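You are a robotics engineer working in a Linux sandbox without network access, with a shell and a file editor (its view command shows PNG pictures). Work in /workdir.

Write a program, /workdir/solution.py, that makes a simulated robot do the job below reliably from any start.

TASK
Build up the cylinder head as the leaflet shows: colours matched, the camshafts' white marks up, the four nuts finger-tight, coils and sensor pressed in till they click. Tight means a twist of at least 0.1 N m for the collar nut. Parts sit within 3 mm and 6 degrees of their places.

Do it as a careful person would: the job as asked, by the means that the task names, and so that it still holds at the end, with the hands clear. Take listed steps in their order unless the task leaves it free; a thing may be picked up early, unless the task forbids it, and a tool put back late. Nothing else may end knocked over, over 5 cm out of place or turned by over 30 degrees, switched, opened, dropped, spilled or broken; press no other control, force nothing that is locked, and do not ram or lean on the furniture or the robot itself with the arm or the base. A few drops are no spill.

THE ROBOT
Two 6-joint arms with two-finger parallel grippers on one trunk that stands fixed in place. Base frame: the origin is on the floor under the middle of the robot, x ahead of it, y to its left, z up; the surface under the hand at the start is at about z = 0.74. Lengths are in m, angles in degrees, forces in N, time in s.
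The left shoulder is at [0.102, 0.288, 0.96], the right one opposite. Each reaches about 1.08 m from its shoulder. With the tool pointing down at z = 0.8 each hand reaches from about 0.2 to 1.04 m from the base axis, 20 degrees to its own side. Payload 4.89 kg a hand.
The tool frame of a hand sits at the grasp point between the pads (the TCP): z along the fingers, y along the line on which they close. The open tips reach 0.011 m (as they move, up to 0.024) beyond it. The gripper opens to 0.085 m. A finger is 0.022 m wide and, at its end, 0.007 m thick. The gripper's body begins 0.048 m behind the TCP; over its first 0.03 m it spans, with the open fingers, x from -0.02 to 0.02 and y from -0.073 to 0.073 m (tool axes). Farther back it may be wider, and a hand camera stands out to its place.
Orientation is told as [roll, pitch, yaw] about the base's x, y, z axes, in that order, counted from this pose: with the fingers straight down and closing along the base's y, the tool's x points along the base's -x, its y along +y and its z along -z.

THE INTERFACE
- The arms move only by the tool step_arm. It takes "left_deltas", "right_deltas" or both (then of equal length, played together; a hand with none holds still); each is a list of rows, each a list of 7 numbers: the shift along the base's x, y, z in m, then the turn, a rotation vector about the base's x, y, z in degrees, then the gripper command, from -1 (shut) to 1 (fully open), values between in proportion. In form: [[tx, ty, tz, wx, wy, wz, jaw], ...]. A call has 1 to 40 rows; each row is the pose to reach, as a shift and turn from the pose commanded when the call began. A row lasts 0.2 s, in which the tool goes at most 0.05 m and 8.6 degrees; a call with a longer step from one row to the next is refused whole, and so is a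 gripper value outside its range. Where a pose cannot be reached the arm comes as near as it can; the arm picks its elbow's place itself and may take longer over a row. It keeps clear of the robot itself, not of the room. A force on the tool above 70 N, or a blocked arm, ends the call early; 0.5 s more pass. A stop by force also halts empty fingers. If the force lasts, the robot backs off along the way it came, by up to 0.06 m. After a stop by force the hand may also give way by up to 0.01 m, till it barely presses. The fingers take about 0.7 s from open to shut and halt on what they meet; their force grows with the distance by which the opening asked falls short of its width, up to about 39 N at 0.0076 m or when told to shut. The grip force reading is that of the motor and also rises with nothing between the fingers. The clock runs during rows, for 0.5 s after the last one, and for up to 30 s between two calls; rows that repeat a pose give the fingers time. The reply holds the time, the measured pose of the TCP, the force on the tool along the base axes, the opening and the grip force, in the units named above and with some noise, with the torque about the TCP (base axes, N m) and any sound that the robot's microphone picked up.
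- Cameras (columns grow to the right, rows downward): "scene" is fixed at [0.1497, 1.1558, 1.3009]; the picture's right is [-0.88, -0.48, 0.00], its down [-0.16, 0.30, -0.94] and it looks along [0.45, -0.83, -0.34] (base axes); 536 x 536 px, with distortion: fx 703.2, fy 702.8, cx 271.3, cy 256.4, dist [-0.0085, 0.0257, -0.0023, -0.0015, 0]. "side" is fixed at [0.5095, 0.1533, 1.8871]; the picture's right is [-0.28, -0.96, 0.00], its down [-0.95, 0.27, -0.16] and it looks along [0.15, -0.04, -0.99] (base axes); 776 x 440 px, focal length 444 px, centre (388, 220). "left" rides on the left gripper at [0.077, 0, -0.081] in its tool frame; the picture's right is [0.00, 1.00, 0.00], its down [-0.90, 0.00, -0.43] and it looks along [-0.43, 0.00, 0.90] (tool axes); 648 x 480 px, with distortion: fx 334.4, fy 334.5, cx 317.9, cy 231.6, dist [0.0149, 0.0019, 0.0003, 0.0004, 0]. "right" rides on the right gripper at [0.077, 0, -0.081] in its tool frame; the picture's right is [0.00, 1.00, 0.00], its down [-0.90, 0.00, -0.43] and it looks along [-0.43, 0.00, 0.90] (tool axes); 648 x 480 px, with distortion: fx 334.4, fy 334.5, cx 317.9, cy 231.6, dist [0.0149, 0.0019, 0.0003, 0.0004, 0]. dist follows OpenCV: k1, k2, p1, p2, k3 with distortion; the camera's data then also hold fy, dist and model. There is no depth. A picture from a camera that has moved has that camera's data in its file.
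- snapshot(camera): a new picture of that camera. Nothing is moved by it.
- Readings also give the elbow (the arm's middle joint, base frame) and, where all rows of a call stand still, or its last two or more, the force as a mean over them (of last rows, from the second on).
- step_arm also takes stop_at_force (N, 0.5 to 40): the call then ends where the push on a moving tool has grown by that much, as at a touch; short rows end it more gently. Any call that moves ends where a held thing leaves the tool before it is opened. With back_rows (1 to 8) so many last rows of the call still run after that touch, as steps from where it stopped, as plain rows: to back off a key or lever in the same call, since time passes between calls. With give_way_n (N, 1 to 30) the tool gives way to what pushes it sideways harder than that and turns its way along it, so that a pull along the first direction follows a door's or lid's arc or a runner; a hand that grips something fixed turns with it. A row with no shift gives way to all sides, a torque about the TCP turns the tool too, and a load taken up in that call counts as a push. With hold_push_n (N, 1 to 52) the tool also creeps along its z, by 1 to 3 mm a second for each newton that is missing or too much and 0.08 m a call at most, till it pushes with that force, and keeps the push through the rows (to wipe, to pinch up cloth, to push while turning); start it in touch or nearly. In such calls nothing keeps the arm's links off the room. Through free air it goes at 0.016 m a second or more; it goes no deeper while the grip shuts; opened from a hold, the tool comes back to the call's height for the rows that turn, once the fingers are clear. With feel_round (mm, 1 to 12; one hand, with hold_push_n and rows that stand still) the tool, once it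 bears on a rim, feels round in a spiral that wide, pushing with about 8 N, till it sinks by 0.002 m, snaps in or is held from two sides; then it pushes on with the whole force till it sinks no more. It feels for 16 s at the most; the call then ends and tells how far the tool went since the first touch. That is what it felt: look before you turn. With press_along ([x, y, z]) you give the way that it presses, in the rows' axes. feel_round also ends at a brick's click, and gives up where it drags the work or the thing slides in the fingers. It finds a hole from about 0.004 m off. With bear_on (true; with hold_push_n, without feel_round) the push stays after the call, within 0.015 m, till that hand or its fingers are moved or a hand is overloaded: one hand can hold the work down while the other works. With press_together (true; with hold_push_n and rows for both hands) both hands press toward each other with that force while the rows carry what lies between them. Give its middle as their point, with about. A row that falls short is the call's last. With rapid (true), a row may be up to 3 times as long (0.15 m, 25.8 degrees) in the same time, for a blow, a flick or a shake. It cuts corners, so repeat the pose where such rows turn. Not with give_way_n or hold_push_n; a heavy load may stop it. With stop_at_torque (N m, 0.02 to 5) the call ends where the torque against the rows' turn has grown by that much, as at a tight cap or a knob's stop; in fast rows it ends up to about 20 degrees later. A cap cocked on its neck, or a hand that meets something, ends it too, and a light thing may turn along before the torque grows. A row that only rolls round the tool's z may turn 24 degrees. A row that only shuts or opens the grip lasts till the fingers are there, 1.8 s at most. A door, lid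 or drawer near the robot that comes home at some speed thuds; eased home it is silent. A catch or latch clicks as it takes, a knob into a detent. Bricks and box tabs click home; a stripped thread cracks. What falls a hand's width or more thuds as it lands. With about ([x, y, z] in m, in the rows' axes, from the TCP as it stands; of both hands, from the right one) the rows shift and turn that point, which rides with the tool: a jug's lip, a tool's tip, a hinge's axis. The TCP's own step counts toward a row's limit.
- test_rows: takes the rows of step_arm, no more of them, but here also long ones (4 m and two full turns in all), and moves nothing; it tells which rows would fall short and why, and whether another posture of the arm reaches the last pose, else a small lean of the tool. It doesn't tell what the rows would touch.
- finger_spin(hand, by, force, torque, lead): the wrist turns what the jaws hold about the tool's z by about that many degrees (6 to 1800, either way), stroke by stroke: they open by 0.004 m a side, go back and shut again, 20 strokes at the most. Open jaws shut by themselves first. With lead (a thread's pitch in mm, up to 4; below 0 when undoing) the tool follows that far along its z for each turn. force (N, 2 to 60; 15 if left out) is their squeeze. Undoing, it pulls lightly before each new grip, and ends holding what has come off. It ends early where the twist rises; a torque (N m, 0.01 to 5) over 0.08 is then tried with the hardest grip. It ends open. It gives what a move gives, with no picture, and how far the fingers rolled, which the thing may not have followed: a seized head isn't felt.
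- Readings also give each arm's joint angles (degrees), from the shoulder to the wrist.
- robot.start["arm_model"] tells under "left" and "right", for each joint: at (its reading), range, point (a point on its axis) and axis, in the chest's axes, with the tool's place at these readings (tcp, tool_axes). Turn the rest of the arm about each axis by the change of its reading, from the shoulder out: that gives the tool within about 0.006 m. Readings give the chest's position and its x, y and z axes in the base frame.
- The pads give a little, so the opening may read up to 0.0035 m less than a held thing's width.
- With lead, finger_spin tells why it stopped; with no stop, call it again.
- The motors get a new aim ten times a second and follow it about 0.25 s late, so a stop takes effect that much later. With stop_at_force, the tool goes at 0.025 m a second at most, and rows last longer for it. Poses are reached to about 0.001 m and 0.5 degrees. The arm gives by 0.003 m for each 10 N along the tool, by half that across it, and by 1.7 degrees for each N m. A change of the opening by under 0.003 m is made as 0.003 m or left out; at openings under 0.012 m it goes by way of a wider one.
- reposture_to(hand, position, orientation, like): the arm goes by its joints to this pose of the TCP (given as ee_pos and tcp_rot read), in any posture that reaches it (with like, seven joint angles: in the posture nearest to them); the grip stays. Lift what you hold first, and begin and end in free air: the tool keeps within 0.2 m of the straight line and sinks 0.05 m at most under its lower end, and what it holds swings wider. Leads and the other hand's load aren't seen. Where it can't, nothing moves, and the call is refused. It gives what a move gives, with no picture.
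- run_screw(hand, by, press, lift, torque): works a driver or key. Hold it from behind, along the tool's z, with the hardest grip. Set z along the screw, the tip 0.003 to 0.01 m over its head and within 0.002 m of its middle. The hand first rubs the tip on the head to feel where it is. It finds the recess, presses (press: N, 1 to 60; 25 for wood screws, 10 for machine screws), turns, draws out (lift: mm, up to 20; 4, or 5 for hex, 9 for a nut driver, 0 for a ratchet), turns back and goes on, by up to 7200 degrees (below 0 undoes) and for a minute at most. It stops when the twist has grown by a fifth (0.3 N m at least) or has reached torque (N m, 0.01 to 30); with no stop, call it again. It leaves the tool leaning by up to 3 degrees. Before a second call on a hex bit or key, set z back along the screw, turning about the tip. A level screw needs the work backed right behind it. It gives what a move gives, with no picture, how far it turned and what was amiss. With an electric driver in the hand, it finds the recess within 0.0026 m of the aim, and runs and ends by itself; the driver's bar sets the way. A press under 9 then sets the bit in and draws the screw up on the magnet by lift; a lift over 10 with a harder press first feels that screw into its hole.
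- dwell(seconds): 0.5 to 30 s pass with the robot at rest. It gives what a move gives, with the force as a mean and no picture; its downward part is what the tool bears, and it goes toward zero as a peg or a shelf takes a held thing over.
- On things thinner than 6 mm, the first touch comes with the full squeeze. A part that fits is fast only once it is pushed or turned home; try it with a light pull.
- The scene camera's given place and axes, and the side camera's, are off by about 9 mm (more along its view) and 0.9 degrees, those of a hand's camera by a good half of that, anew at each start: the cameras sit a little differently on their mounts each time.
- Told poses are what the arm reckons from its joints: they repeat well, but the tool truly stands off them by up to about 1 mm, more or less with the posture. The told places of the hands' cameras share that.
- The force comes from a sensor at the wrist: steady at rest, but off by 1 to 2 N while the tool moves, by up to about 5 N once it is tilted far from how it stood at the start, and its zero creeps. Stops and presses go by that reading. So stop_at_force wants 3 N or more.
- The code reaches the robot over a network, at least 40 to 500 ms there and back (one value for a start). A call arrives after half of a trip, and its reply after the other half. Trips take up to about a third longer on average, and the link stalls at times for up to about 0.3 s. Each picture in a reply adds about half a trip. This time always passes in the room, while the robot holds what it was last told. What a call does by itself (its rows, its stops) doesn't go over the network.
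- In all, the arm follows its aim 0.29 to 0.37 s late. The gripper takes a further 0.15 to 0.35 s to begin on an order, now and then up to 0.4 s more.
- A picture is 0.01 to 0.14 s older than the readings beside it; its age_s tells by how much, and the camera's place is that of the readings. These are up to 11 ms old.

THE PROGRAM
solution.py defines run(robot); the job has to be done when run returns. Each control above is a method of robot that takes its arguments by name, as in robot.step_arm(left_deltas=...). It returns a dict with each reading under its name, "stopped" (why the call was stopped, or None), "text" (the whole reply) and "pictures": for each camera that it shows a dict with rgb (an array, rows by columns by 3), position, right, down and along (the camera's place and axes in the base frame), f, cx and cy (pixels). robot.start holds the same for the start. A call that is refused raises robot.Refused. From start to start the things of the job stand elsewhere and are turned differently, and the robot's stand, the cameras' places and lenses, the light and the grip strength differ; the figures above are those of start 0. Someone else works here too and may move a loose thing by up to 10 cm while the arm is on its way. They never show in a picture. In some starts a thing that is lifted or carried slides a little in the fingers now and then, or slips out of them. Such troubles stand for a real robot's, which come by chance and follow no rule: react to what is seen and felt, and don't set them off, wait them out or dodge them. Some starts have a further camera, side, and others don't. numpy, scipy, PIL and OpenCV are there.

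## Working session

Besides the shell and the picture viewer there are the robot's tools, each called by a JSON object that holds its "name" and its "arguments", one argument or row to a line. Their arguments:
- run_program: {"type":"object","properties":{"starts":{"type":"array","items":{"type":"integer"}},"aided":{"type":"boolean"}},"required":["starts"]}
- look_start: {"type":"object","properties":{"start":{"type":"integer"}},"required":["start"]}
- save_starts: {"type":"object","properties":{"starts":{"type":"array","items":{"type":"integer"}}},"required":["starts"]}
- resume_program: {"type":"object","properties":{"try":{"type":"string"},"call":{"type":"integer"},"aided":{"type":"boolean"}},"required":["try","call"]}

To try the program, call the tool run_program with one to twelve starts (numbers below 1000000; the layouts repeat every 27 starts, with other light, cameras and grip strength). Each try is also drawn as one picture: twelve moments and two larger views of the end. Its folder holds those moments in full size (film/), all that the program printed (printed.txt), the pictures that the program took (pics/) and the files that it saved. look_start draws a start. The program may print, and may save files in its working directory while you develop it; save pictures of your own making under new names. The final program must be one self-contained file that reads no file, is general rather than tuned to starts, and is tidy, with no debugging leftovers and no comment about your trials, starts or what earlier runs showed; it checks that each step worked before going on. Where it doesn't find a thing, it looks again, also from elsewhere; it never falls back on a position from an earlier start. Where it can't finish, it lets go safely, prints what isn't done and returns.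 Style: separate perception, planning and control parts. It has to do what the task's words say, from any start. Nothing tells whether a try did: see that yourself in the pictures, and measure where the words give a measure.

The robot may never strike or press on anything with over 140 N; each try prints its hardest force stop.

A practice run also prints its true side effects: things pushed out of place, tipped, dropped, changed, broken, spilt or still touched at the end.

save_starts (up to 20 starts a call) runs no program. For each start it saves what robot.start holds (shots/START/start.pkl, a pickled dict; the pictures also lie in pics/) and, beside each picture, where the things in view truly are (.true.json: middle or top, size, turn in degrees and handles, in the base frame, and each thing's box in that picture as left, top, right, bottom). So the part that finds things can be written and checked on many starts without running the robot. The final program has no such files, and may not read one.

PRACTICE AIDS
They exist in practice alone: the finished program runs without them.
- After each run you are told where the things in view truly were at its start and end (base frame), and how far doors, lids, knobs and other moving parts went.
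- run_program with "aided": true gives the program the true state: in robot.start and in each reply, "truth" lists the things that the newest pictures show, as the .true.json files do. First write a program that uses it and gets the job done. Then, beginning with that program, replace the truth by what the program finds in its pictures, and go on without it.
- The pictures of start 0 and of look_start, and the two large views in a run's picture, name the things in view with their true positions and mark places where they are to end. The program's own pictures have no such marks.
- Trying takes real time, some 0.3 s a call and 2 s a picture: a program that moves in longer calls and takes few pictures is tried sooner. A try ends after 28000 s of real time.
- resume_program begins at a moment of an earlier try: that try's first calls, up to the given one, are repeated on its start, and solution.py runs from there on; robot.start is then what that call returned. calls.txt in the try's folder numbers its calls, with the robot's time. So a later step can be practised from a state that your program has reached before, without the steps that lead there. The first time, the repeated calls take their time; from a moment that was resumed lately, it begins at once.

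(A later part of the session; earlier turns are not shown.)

```bash
cd /workdir && cat src/30_vision.py src/32_tints.py src/34_head.py src/36_finding.py src/38_scene.py
```

```text
# ======================================================================================
# PERCEPTION: pictures, and fitting the parts' outlines to them
# ======================================================================================

class View:
    """A picture with its camera model. The camera's frame has x right, y down and z ahead."""

    def __init__(self, picture, frame=None, gains=(1.0, 1.0, 1.0), screens=()):
        self.told = camera_frame(picture)
        self.frame = self.told if frame is None else frame
        self.focal = np.array([picture["f"], picture.get("fy", picture["f"])], float)
        self.centre = np.array([picture["cx"], picture["cy"]], float)
        self.dist = np.array(picture.get("dist", np.zeros(5)), float)
        self.raw = picture["rgb"]
        self.size = np.array(self.raw.shape[1::-1])
        self.screens = list(screens)
        self.balance(gains)

    def balance(self, gains):
        self.rgb = cv2.GaussianBlur(self.raw.astype(np.float32), (0, 0), 0.6) * np.float32(gains)

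    def pixel_size(self, point):
        return max((point - self.eye) @ self.frame[:3, 2], 0.05) / self.focal[0]

    @property
    def eye(self):
        return self.frame[:3, 3]

    def project(self, points, frame=None):
        frame = self.frame if frame is None else frame
        local = (points - frame[:3, 3]) @ frame[:3, :3]
        depth = np.maximum(local[..., 2], 1e-4)
        flat = local[..., :2] / depth[..., None]
        x, y = np.clip(flat[..., 0], -1.2, 1.2), np.clip(flat[..., 1], -1.2, 1.2)
        k1, k2, p1, p2, k3 = self.dist
        r2 = x * x + y * y
        radial = r2 * (k1 + r2 * (k2 + r2 * k3))
        bend = np.stack([x * radial + 2 * p1 * x * y + p2 * (r2 + 2 * x * x),
                         y * radial + p1 * (r2 + 2 * y * y) + 2 * p2 * x * y], -1)
        return (flat + bend) * self.focal + self.centre

    def rays(self, pixels):
        pixels = np.asarray(pixels, float)
        matrix = np.array([[self.focal[0], 0, self.centre[0]], [0, self.focal[1], self.centre[1]], [0, 0, 1]])
        flat = cv2.undistortPoints(pixels.reshape(-1, 1, 2), matrix, self.dist).reshape(pixels.shape)
        return unit(np.concatenate([flat, np.ones(flat.shape[:-1] + (1,))], -1) @ self.frame[:3, :3].T)

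    def on_level(self, pixels, z):
        """Where the pixels' rays meet the level z."""
        rays = self.rays(pixels)
        return self.eye + rays * ((z - self.eye[2]) / np.minimum(rays[..., 2:], -1e-3))

    def shows(self, points, others=(), border=4):
        """Which points lie in the picture and are not behind the fingers or the other solids."""
        pixels = self.project(points)
        inside = ((pixels > border) & (pixels < self.size - 1 - border)).all(-1)
        return (inside & ((points - self.eye) @ self.frame[:3, 2] > 0.02)
                & ~hidden(self.eye, points, self.screens, 1.0 * MM) & ~hidden(self.eye, points, others))

    def covered(self, solids, grow=0.0):
        """The mask of the pixels that these solids cover."""
        mask = np.zeros(self.size[::-1], np.uint8)
        for solid in solids:
            points = place(inverse(self.frame), solid.corners(grow))
            ahead, behind = points[points[:, 2] >= 0.03], points[points[:, 2] < 0.03]
            steps = behind[None] - ahead[:, None]
            cuts = ahead[:, None] + steps * (0.03 - ahead[:, None, 2:]) / steps[..., 2:]
            if len(ahead):
                pixels = self.project(place(self.frame, np.concatenate([ahead, cuts.reshape(-1, 3)])))
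                cv2.fillConvexPoly(mask, cv2.convexHull(np.int32(np.round(pixels))), 1)
        return mask > 0

    def sample(self, pixels, image=None):
        image = self.rgb if image is None else image
        flat = np.asarray(pixels, np.float32).reshape(-1, 2)
        padded = np.pad(flat, ((0, -len(flat) % 256 + 256), (0, 0))).reshape(-1, 256, 2)
        values = cv2.remap(image, padded, None, cv2.INTER_LINEAR, borderMode=cv2.BORDER_REPLICATE)
        return values.reshape((-1,) + image.shape[2:])[:len(flat)].reshape(pixels.shape[:-1] + image.shape[2:])


def camera_frame(picture):
    axes = np.array([picture["right"], picture["down"], picture["along"]], float).T
    return pose(picture["position"], Rotation.from_matrix(axes).as_matrix())


def outline_points(outlines, eye):
    """Points, tangents, outward directions and cues of a model's outlines, as seen from the eye."""
    pieces = [outline.seen_from(eye) for outline in outlines]
    cues = [np.tile(outline.cue, (len(piece[0]), 1)) for outline, piece in zip(outlines, pieces)]
    return [np.concatenate(column) for column in zip(*pieces)] + [np.concatenate(cues)]


def find_edges(view, points, tangents, outwards, cues, reach):
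    """Searches across an outline for the edge it makes in the picture.

    A cue is the colour direction in which the inside of the outline exceeds the outside, or zero
    for an edge of any kind. Gives the edge pixels, the outline's normals and the edges' contrast.
    """
    pixels = view.project(points)
    along = unit(view.project(points + 1e-4 * tangents) - pixels)
    normals = np.stack([-along[:, 1], along[:, 0]], -1)
    normals *= np.where(dot(normals, view.project(points + 1e-4 * outwards) - pixels) < 0, -1.0, 1.0)[:, None]
    steps = np.arange(-np.ceil(2 * reach) - 3, np.ceil(2 * reach) + 4) / 2
    lines = pixels[:, None] + steps[:, None] * normals[:, None]
    colours = sum(view.sample(lines + side * along[:, None]) for side in (-1.2, 0.0, 1.2)) / 3
    colours = np.sqrt(np.maximum(colours, 0.0) + 10.0)
    drop, steps = colours[:, :-4] - colours[:, 4:], steps[2:-2]
    contrast = np.where(cues.any(1)[:, None], dot(drop, cues[:, None]), np.linalg.norm(drop, axis=-1))
    left, middle, right = contrast[:, :-2], contrast[:, 1:-1], contrast[:, 2:]
    peaks = np.where((middle >= left) & (middle > right), np.maximum(middle, 0.0), 0.0)
    best = np.argmax(np.sqrt(peaks) * np.exp(-0.5 * (steps[1:-1] / max(reach, 1.0)) ** 2), axis=1)
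    left, middle, right, peak = (values[np.arange(len(points)), best] for values in (left, middle, right, peaks))
    offset = steps[1:-1][best] + 0.25 * np.clip((right - left) / np.maximum(2 * middle - left - right, 1e-6), -1, 1)
    return pixels + offset[:, None] * normals, normals, peak


class Match:
    """The edges that one view shows of a model at about the pose T."""

    def __init__(self, view, model, T, reach, others=()):
        eye = place(inverse(T), view.eye)
        points, tangents, outwards, cues = outline_points(model.outlines, eye)
        self.offered = len(points)
        seen = view.shows(place(T, points), others) & ~hidden(eye, points, model.solids, -0.3 * MM)
        self.view, self.points, R = view, points[seen], T[:3, :3]
        self.edges, self.normals, contrast = find_edges(
            view, place(T, self.points), tangents[seen] @ R.T, outwards[seen] @ R.T, cues[seen], reach)
        self.weights = np.clip((contrast - 0.15) / 0.6, 0.0, 1.0)

    def errors(self, T, frame=None):
        return dot(self.view.project(place(T, self.points), frame) - self.edges, self.normals)

    def agreement(self, T, frame=None, within=0.8):
        return np.sum(self.weights * (np.abs(self.errors(T, frame)) < within))


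def robust_solve(errors_of, weights, spread, x, scale, rounds=3):
    """Gauss-Newton steps on pixel errors with outliers; spread is each unknown's prior about zero."""
    prior = np.diag(1.0 / np.asarray(spread, float) ** 2)
    for _ in range(rounds):
        errors = errors_of(x)
        slopes = np.stack([errors_of(x + 0.01 * e) - errors for e in np.eye(len(x))], -1) / 0.01
        trust = weights / (1 + (errors / scale) ** 2) ** 2 / max(scale, 0.7) ** 2
        normal = slopes.T @ (slopes * trust[:, None]) + prior
        x = x - np.linalg.solve(normal, slopes.T @ (trust * errors) + prior @ x)
    return x, np.sqrt(np.diag(np.linalg.inv(normal)))


class Fit:
    """A model's pose, fitted to views. pose_of gives the pose for a vector of unknowns in mm and degrees."""

    def __init__(self, views, model, pose_of, spread, reaches=(5, 3, 2), others=()):
        self.x = np.zeros(len(spread))
        for reach in reaches:
            matches = [Match(view, model, pose_of(self.x), reach, others) for view in views]

            def errors_of(x):
                T = pose_of(x)
                return np.concatenate([match.errors(T) for match in matches])

            weights = np.concatenate([match.weights for match in matches])
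            self.x, self.doubt = robust_solve(errors_of, weights, spread, self.x, 0.45 * reach)
        self.pose = pose_of(self.x)
        self.count = len(weights)
        self.seen = len(weights) / sum(match.offered for match in matches)
        self.support = sum(match.agreement(self.pose) for match in matches)
        self.quality = self.support / max(len(weights), 10)


def hue_and_saturation(rgb):
    hsv = cv2.cvtColor(np.asarray(rgb, np.float32).reshape(-1, 1, 3), cv2.COLOR_RGB2HSV).reshape(rgb.shape)
    return hsv[..., 0], hsv[..., 1] * hsv[..., 2] / (hsv[..., 2] + 12.0)


def disc(diameter):
    size = 2 * int(diameter / 2) + 1
    return cv2.getStructuringElement(cv2.MORPH_ELLIPSE, (size, size))


def tint_masks(rgb, pixel_size):
    """Which pixels have each of the tints by which things are noticed."""
    hue, saturation = hue_and_saturation(cv2.GaussianBlur(rgb, (0, 0), 0.7))
    value = rgb.max(-1)

    def near(middle, width, least):
        return (np.abs(wrap(hue - middle)) < width) & (saturation > least)

    bench = near(160, 32, 0.065) & (saturation < 0.34)
    around = cv2.morphologyEx(value, cv2.MORPH_CLOSE, disc(min(13 * MM / pixel_size, 41)))
    return {"red": near(354, 21, 0.17), "blue": near(220, 20, 0.22), "green": near(135, 24, 0.36),
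            "brass": near(50, 10, 0.3), "wood": near(35, 22, 0.06), "grey": ~bench & (saturation < 0.2),
            "white": (saturation < 0.16) & (value > 0.66 * np.percentile(value, 99)) & ~bench,
            "hole": value < 0.68 * around, "bench": bench}


def blobs(mask, least=6):
    """The pixel lists of a mask's connected regions."""
    count, labels, stats, _ = cv2.connectedComponentsWithStats(mask.astype(np.uint8))
    found = []
    for label in np.flatnonzero(stats[1:, 4] >= least) + 1:
        left, top, width, height = stats[label, :4]
        rows, columns = np.nonzero(labels[top:top + height, left:left + width] == label)
        found.append(np.stack([columns + left, rows + top], -1).astype(float))
    return found


def label_strips(view, hue, level):
    """Middle, direction and length of each strip of this hue that may be one of the head's labels."""
    hues, saturation = hue_and_saturation(view.rgb)
    mask = (np.abs(wrap(hues - hue)) < 22) & (saturation > 0.38)
    pieces = [view.on_level(pixels, level)[:, :2] for pixels in blobs(mask, 12)]
    joined = [np.vstack([a, b]) for i, a in enumerate(pieces) for b in pieces[:i]
              if np.linalg.norm(a.mean(0) - b.mean(0)) < 0.12]
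    strips = []
    for points in pieces + joined:
        middle, (length, width), angle = cv2.minAreaRect(np.float32(points / MM))
        if length < width:
            length, width, angle = width, length, angle + 90
        if 110 < length < 175 and width < 24:
            strips.append((np.r_[middle, level / MM] * MM, angle, length))
    return strips


def level_moves(T):
    """The poses that lie shifted from T and turned about the vertical."""
    return lambda x: pose(T[:3, 3] + x[:3] * MM, turn(EZ, x[3]) @ T[:3, :3])


def find_head(view, level):
    """The head's pose from its blue and red labels, or None. level is about the deck's height."""
    fits = []
    for blue, blue_angle, _ in label_strips(view, 222, level):
        for red, red_angle, _ in label_strips(view, 358, level):
            scale = 2 * LABEL_Y * MM / np.linalg.norm(blue - red)
            yaw = heading(blue - red) - 90
            if 0.8 < scale < 1.25 and all(abs(wrap(2 * (angle - yaw))) < 24 for angle in (blue_angle, red_angle)):
                guess = pose(view.eye + scale * ((blue + red) / 2 - view.eye), turn(EZ, yaw))
                fits.append(Fit([view], HEAD, level_moves(guess), (10, 10, 10, 5), (5, 4, 3, 2)))
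    return max((fit for fit in fits if fit.quality > 0.3), key=lambda fit: fit.support, default=None)


def white_balance(views, head):
    """The colour gains under which the head's deck looks grey."""
    spots = place(head, DECK_SPOTS)
    colours = np.concatenate([view.sample(view.project(spots), view.raw)[view.shows(spots, moved(HEAD.solids, head))]
                              for view in views]).astype(float)
    colours = colours[(colours.max(1) < 245) & (colours.min(1) > 30)]
    if len(colours) < 5:
        return np.ones(3)
    return np.median(colours.mean(1, keepdims=True) / colours, axis=0)


def calibrate(views, mount, head):
    """The camera's true place on the hand and the head's pose, from views of the head out of many directions."""
    seen = []
    for view in views:
        start = find_head(view, head[2, 3])
        start = start.pose if start else head
        fit = Fit([view], HEAD, lambda x: start @ small_move(x), (8, 8, 8, 2, 2, 2), (5, 3, 2))
        if fit.quality > 0.45 and fit.support > 120:
            seen.append(Match(view, HEAD, fit.pose, 2))
    if len(seen) < 4:
        return None
    head_of = level_moves(head)

    def errors_of(x):
        return np.concatenate([match.errors(head_of(x[6:]), match.view.tool @ mount @ small_move(x)) for match in seen])

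    x, weights = np.zeros(10), np.concatenate([match.weights for match in seen])
    for scale in (30.0, 4.0, 1.5, 0.9):
        x, _ = robust_solve(errors_of, weights, (8, 8, 8, 1, 1, 1, 20, 20, 20, 5), x, scale, 2)
    if np.median(np.abs(errors_of(x))) > 0.6:
        return None
    return mount @ small_move(x), head_of(x[6:])


class Thing:
    """One thing in the scene. A part that has a seat sits in the head."""

    def __init__(self, kind, T, quality=1.0):
        self.kind, self.pose, self.quality, self.seat = kind, T, quality, None

    @property
    def solids(self):
        return moved(self.kind.solids, self.pose)

    @property
    def middle(self):
        return place(self.pose, self.kind.middle)

    def overlaps(self, other):
        if np.linalg.norm(self.middle - other.middle) > self.kind.radius + other.kind.radius:
            return False
        return any(solid.distance(np.array([core.frame[:3, 3] for core in b.solids])).min() < -1.5 * MM
                   for a, b in ((self, other), (other, self)) for solid in a.solids)


def solids_of(things):
    return [solid for thing in things for solid in thing.solids]


def free_moves(T, centre):
    """The poses that lie shifted from T and turned about a point of the thing, along and about the base's axes."""
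    pivot = pose(place(T, centre))
    rest = inverse(pivot) @ T
    return lambda x: pivot @ small_move(x) @ rest


def reaches_for(views, point, slack):
    """Search widths in pixels, narrowing from this slack."""
    first = np.clip(slack / min(view.pixel_size(point) for view in views), 2.0, 16.0)
    return np.geomspace(first, 2.0, 2 + int(np.log(first / 2) / 0.5))


def refit(kind, T, views, others, slack=4 * MM, sway=None):
    """A thing's pose, fitted anew from about T."""
    sway = kind.sway if sway is None else sway
    side = 2 * slack / MM
    spread = (side, side, sway, sway, sway, np.degrees(2 * slack / kind.radius))
    return Fit(views, kind, free_moves(T, kind.middle), spread, reaches_for(views, T[:3, 3], slack), others)


def zone_points(head, step):
    """Points on the bench all over the zone round the head."""
    return place(head, grid(*(np.arange(low + step / 2, high, step) for low, high in ZONE), [-DECK_HEIGHT]) * MM)


class Survey:
    """Finds things on the bench in a set of views. things are those whose places are known."""

    def __init__(self, views, head, things):
        self.views, self.head, self.level = views, head, head[2, 3] - DECK_HEIGHT * MM
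        self.things, self.known, self.tints, self.open = [], moved(HEAD.solids, head), {}, {}
        for view in views:
            self.tints[view] = tint_masks(view.rgb, (view.eye[2] - self.level) / view.focal[0])
            self.open[view] = ~view.covered(view.screens + self.known, 1.5 * MM)
            self.open[view][[0, -1]] = self.open[view][:, [0, -1]] = False
        self.add(things)

    def add(self, things):
        self.things += things
        self.known += solids_of(things)
        for view in self.views:
            self.open[view] &= ~view.covered(solids_of(things), 1.5 * MM)

    def missing(self, kind):
        return kind.count - sum(thing.kind is kind for thing in self.things)

    def complete(self):
        """The known things and all others that the views show."""
        if self.missing(LEAFLET):
            self.find_leaflet()
        candidates = self.tinted_parts()
        self.accept(candidates, 0.5)
        self.accept([thing for thing in candidates if thing.kind in CAMSHAFTS.values()], 0.38)
        for kind in (BLOCK, CRADLE):
            if self.missing(kind):
                self.find_wooden(kind)
        self.find_left_overs()
        return self.things

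    def accept(self, candidates, least):
        """Takes on the best candidates that get in nothing's way."""
        for thing in sorted(candidates, key=lambda thing: -thing.quality):
            if thing.quality > least and self.missing(thing.kind) and not any(map(thing.overlaps, self.things)):
                self.add([thing])

    def seeing(self, point):
        return [view for view in self.views if view.shows(point[None], self.known, -30)[0]]

    def votes(self, tint, points, views):
        """Whether the views show the tint at these points, from -1 to 1; 0 where none shows the point."""
        votes, voters = 0.0, 0.0
        for view in views:
            columns, rows = np.moveaxis(np.clip(view.project(points) + 0.5, 0, view.size - 1).astype(int), -1, 0)
            voters = voters + self.open[view][rows, columns]
            votes = votes + self.open[view][rows, columns] * (2.0 * self.tints[view][tint][rows, columns] - 1)
        return votes / np.maximum(voters, 1)

    def tint_scores(self, kind, poses, views):
        """How well the tints at a kind's spots agree with each of these poses, from -1 to 1."""
        total = sum(weight * self.votes(tint, place(poses, points), views).mean(1) for tint, points, weight in kind.spots)
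        return total / sum(abs(weight) for _, _, weight in kind.spots)

    def in_zone(self, points):
        local = place(inverse(self.head), points)[..., :2] / MM
        return ((local > ZONE[:, 0]) & (local < ZONE[:, 1])).all(-1)

    def sweep(self, kind, places, yaws):
        """Finds a large thing by trying it at all these places and headings."""
        poses = pose(places[:, None], turn(EZ, yaws)[None]).reshape(-1, 4, 4)
        scores = np.concatenate([self.tint_scores(kind, batch, self.views)
                                 for batch in np.array_split(poses, len(poses) // 2000 + 1)])

        def fitted(T):
            fit = refit(kind, T, self.views, self.known, 8 * MM)
            return Thing(kind, fit.pose, fit.quality * self.tint_scores(kind, fit.pose[None], self.views)[0])

        found = []
        while len(found) < 5 and scores.max() > 0.25:
            best = poses[np.argmax(scores)]
            scores[(np.linalg.norm(poses[:, :3, 3] - best[:3, 3], axis=1) < 0.03 * (1 + len(found)))] = -1
            found.append(fitted(best))
        if found:
            best = max(found, key=lambda thing: thing.quality)
            found += [fitted(best.pose @ pose(0.015 * way)) for way in (EX, -EX, EY, -EY)]
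            self.add([thing for thing in [max(found, key=lambda thing: thing.quality)] if thing.quality > 0.22])

    def find_leaflet(self):
        places = place(self.head, grid(range(-210, 211, 14), range(100, 440, 12), [-DECK_HEIGHT]) * MM)
        self.sweep(LEAFLET, places, heading(self.head[:3, 0]) + np.arange(-28, 29, 4.0))

    def find_wooden(self, kind):
        places = zone_points(self.head, 11)
        near = places[:, None] + grid([-22, 0, 22], [-22, 0, 22], [kind.mark[2] / MM]) * MM
        places = places[self.votes("wood", near, self.views).mean(1) > -0.4]
        if len(places):
            self.sweep(kind, places, np.arange(0, 180, 7.5))

    def seeds(self, view, mask, least, most):
        """The middles of the mask's blobs that measure between these areas in square mm."""
        size = (view.eye[2] - self.level) / view.focal[0]
        mask = cv2.morphologyEx(np.uint8(mask & self.open[view]), cv2.MORPH_CLOSE, disc(6 * MM / size))
        found = []
        for pixels in blobs(mask, 4):
            area = len(pixels) * (view.pixel_size(view.on_level(pixels.mean(0), self.level)) / MM) ** 2
            if least < area < most:
                found.append(pixels.mean(0))
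        return found

    def guesses(self, kind, view, pixel, mark, rests):
        """The likeliest poses of a thing whose mark shows at this pixel."""
        for rest in rests:
            height = place(rest, mark)[2]
            point = view.on_level(pixel, self.level + height)
            if not self.in_zone(point):
                continue
            yaws = np.arange(0.0, 360.0, 4.0)
            poses = pose(point, turn(EZ, yaws)) @ pose(R=rest[:3, :3]) @ pose(-mark)
            if abs(rest[2, 2]) > 0.9 and kind is not BRIDGE:
                yield from poses[[0, 7]] if kind is NUT else poses[:1]
            elif not kind.spots:
                yield from poses[::10]
            else:
                scores = self.tint_scores(kind, poses, [view])
                scores = (np.roll(scores, 1) + 2 * scores + np.roll(scores, -1)) / 4
                peaks = np.flatnonzero((scores >= np.roll(scores, 1)) & (scores > np.roll(scores, -1))
                                       & (scores > max(scores.max() - 0.4, 0.25)))
                yield from poses[peaks[np.argsort(-scores[peaks])[:3]]]

    def attempt(self, kind, view, pixel, mark, rests):
        """The best fits of a kind to a blob, checked in all views."""
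        fits = [refit(kind, T, [view], self.known) for T in self.guesses(kind, view, pixel, mark, rests)]
        fits = sorted((fit for fit in fits if fit.quality > 0.3 and fit.count > 15), key=lambda fit: -fit.support)[:3]
        fits = [refit(kind, fit.pose, [view] + [v for v in self.seeing(place(fit.pose, kind.middle)) if v is not view],
                      self.known, max(3, kind.sway) * MM) for fit in fits]
        return [Thing(kind, fit.pose, fit.support / (fit.count + 10)) for fit in fits]

    def tinted_parts(self):
        """Candidates for the missing parts, resting as usual, at the blobs of their tints."""
        candidates = []
        for view in self.views:
            for tint, least, most in SEED_AREAS:
                kinds = [kind for kind in PARTS if kind.tint == tint and self.missing(kind)]
                for pixel in self.seeds(view, self.tints[view][tint], least, most) if kinds else ():
                    sure = solids_of(thing for thing in candidates if thing.quality > 0.62)
                    if not hidden(view.eye, view.on_level(pixel, self.level)[None], sure).any():
                        candidates += [thing for kind in kinds
                                       for thing in self.attempt(kind, view, pixel, kind.mark, kind.rests[:kind.usual])]
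        return candidates

    def find_left_overs(self):
        """Tries the missing parts, resting in any way, on whatever else is not bench."""
        for view in self.views:
            left_over = cv2.morphologyEx(np.uint8(~self.tints[view]["bench"] & self.open[view]), cv2.MORPH_OPEN, disc(3))
            for pixel in self.seeds(view, left_over > 0, 60, 4500):
                self.accept([thing for kind in PARTS if self.missing(kind) and kind.radius < 0.08
                             for thing in self.attempt(kind, view, pixel, kind.middle, kind.rests)], 0.58)

    def bench(self):
        """The outline of what the views show of the bench within the zone."""
        points = zone_points(self.head, 10)
        near = points[:, None] + grid([-4, 4], [-4, 4], [0]) * MM
        green = (self.votes("bench", near, self.views) > 0.5).all(1).reshape(-1, round(np.ptp(ZONE[0]) / 10))
        green = cv2.morphologyEx(np.uint8(green), cv2.MORPH_OPEN, np.ones((3, 3), np.uint8))
        return cv2.convexHull(np.float32(points[green.ravel() > 0, :2]))


SEED_AREAS = (("blue", 30, 900), ("red", 30, 900), ("green", 60, 900), ("brass", 15, 500), ("hole", 12, 130))


class Scene:
    """What is known of the bench: the head's pose and all things."""

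    def __init__(self, head):
        self.head, self.things, self.bench = head, [], None

    @property
    def level(self):
        return self.head[2, 3] - DECK_HEIGHT * MM

    def solids(self, *without):
        return moved(HEAD.solids, self.head) + solids_of(thing for thing in self.things if thing not in without)

    def obstacles(self, *without):
        """The solids, the bench, and walls round the zone, since nothing is known of what lies beyond."""
        (left, right), (_, back), height = ZONE[0], ZONE[1], (-400, 215)
        bounds = [box((-2000, 2000), (-2000, 2000), (-400, -DECK_HEIGHT)), box((-2000, 2000), (back, 2000), height),
                  box((-2000, left), (-200, back), height), box((right, 2000), (-200, back), height)]
        return moved(bounds, self.head) + self.solids(*without)

    def loose(self, kind):
        return [thing for thing in self.things if thing.kind is kind and thing.seat is None]

    def missing(self, kind):
        return kind.count - sum(thing.kind is kind for thing in self.things)

    def search(self, views):
        """Adds the missing things that the views show."""
        survey = Survey(views, self.head, self.things)
        self.things = survey.complete()
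        if self.bench is None:
            self.bench = survey.bench()

    def track(self, thing, views, slack=4 * MM):
        """Fits a thing anew. Tells whether it is still about where it was."""
        others = self.solids(thing)
        fit = refit(thing.kind, thing.pose, views, others, slack)
        if fit.support < 12 or fit.quality < 0.45:
            return False
        thing.pose = fit.pose
        if thing.kind in CAMSHAFTS.values():
            thing.pose = with_marks(thing.kind, thing.pose, views, others)
        return True

    def head_in(self, view, others):
        """The head's pose as this view has it, which also takes out the arm's own errors; or None."""
        fit = Fit([view], HEAD, free_moves(self.head, np.zeros(3)), (2, 2, 0.5, 0.15, 0.15, 0.3), (4, 3, 2), others)
        return fit.pose if fit.support > 50 and fit.quality > 0.4 else None

    def free_spots(self, margin):
        """Points on the bench that lie at least this far from its edges and from everything on it."""
        points = zone_points(self.head, 20)
        points = points[[cv2.pointPolygonTest(self.bench, tuple(point[:2]), True) > margin for point in points]]
        room = np.min([solid.distance(points + 0.01 * EZ) for solid in self.solids()], axis=0)
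        return points[room > margin]


def with_marks(kind, T, views, others):
    """A camshaft's pose, rolled about its axis to where its white marks show."""
    rolls = np.arange(-180.0, 180.0, 3.0)
    poses = T @ pose(R=turn(EZ, rolls))
    along = grid([9.6], [0], range(-10, 11, 4)) * MM
    scores, counts = np.zeros(len(rolls)), np.zeros(len(rolls))
    for view in views:
        points = place(poses, along)
        shown = view.shows(points, others) & (dot(unit(view.eye - points), poses[:, None, :3, 0]) > 0.3)
        colours = view.sample(view.project(points))
        scores += np.sum(shown * colours.min(-1) / (colours.max(-1) + 10), axis=1)
        counts += shown.sum(1)
    whiteness = np.where(counts > 2, scores / np.maximum(counts, 1), 0.0)
    whiteness = np.mean([np.roll(whiteness, shift) for shift in range(-3, 4)], axis=0)
    if whiteness.max() < 0.62:
        return poses[np.argmin(np.mean([np.roll(counts, shift) for shift in range(-25, 26)], axis=0))] if counts.any() else T
    start, marks = poses[np.argmax(whiteness)], Model(kind.solids, kind.marks)
    return Fit(views, marks, lambda x: start @ pose(R=turn(EZ, x[0])), (10,), (3, 2), others).pose


def held_pose(kind, hold, view, others):
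    """The tool's pose in the frame of the part that it holds, fitted from about hold; and the fit."""
    pads = pose((fingertip(0.025) - 6 * MM) * EZ)
    fit = Fit([view], kind, lambda x: view.tool @ pads @ small_move(x) @ inverse(pads) @ inverse(hold),
              (1.0, 0.3, 0.8, 0.4, 2.0, 0.4), (6, 4, 3, 2), others)
    return inverse(fit.pose) @ view.tool, fit
```

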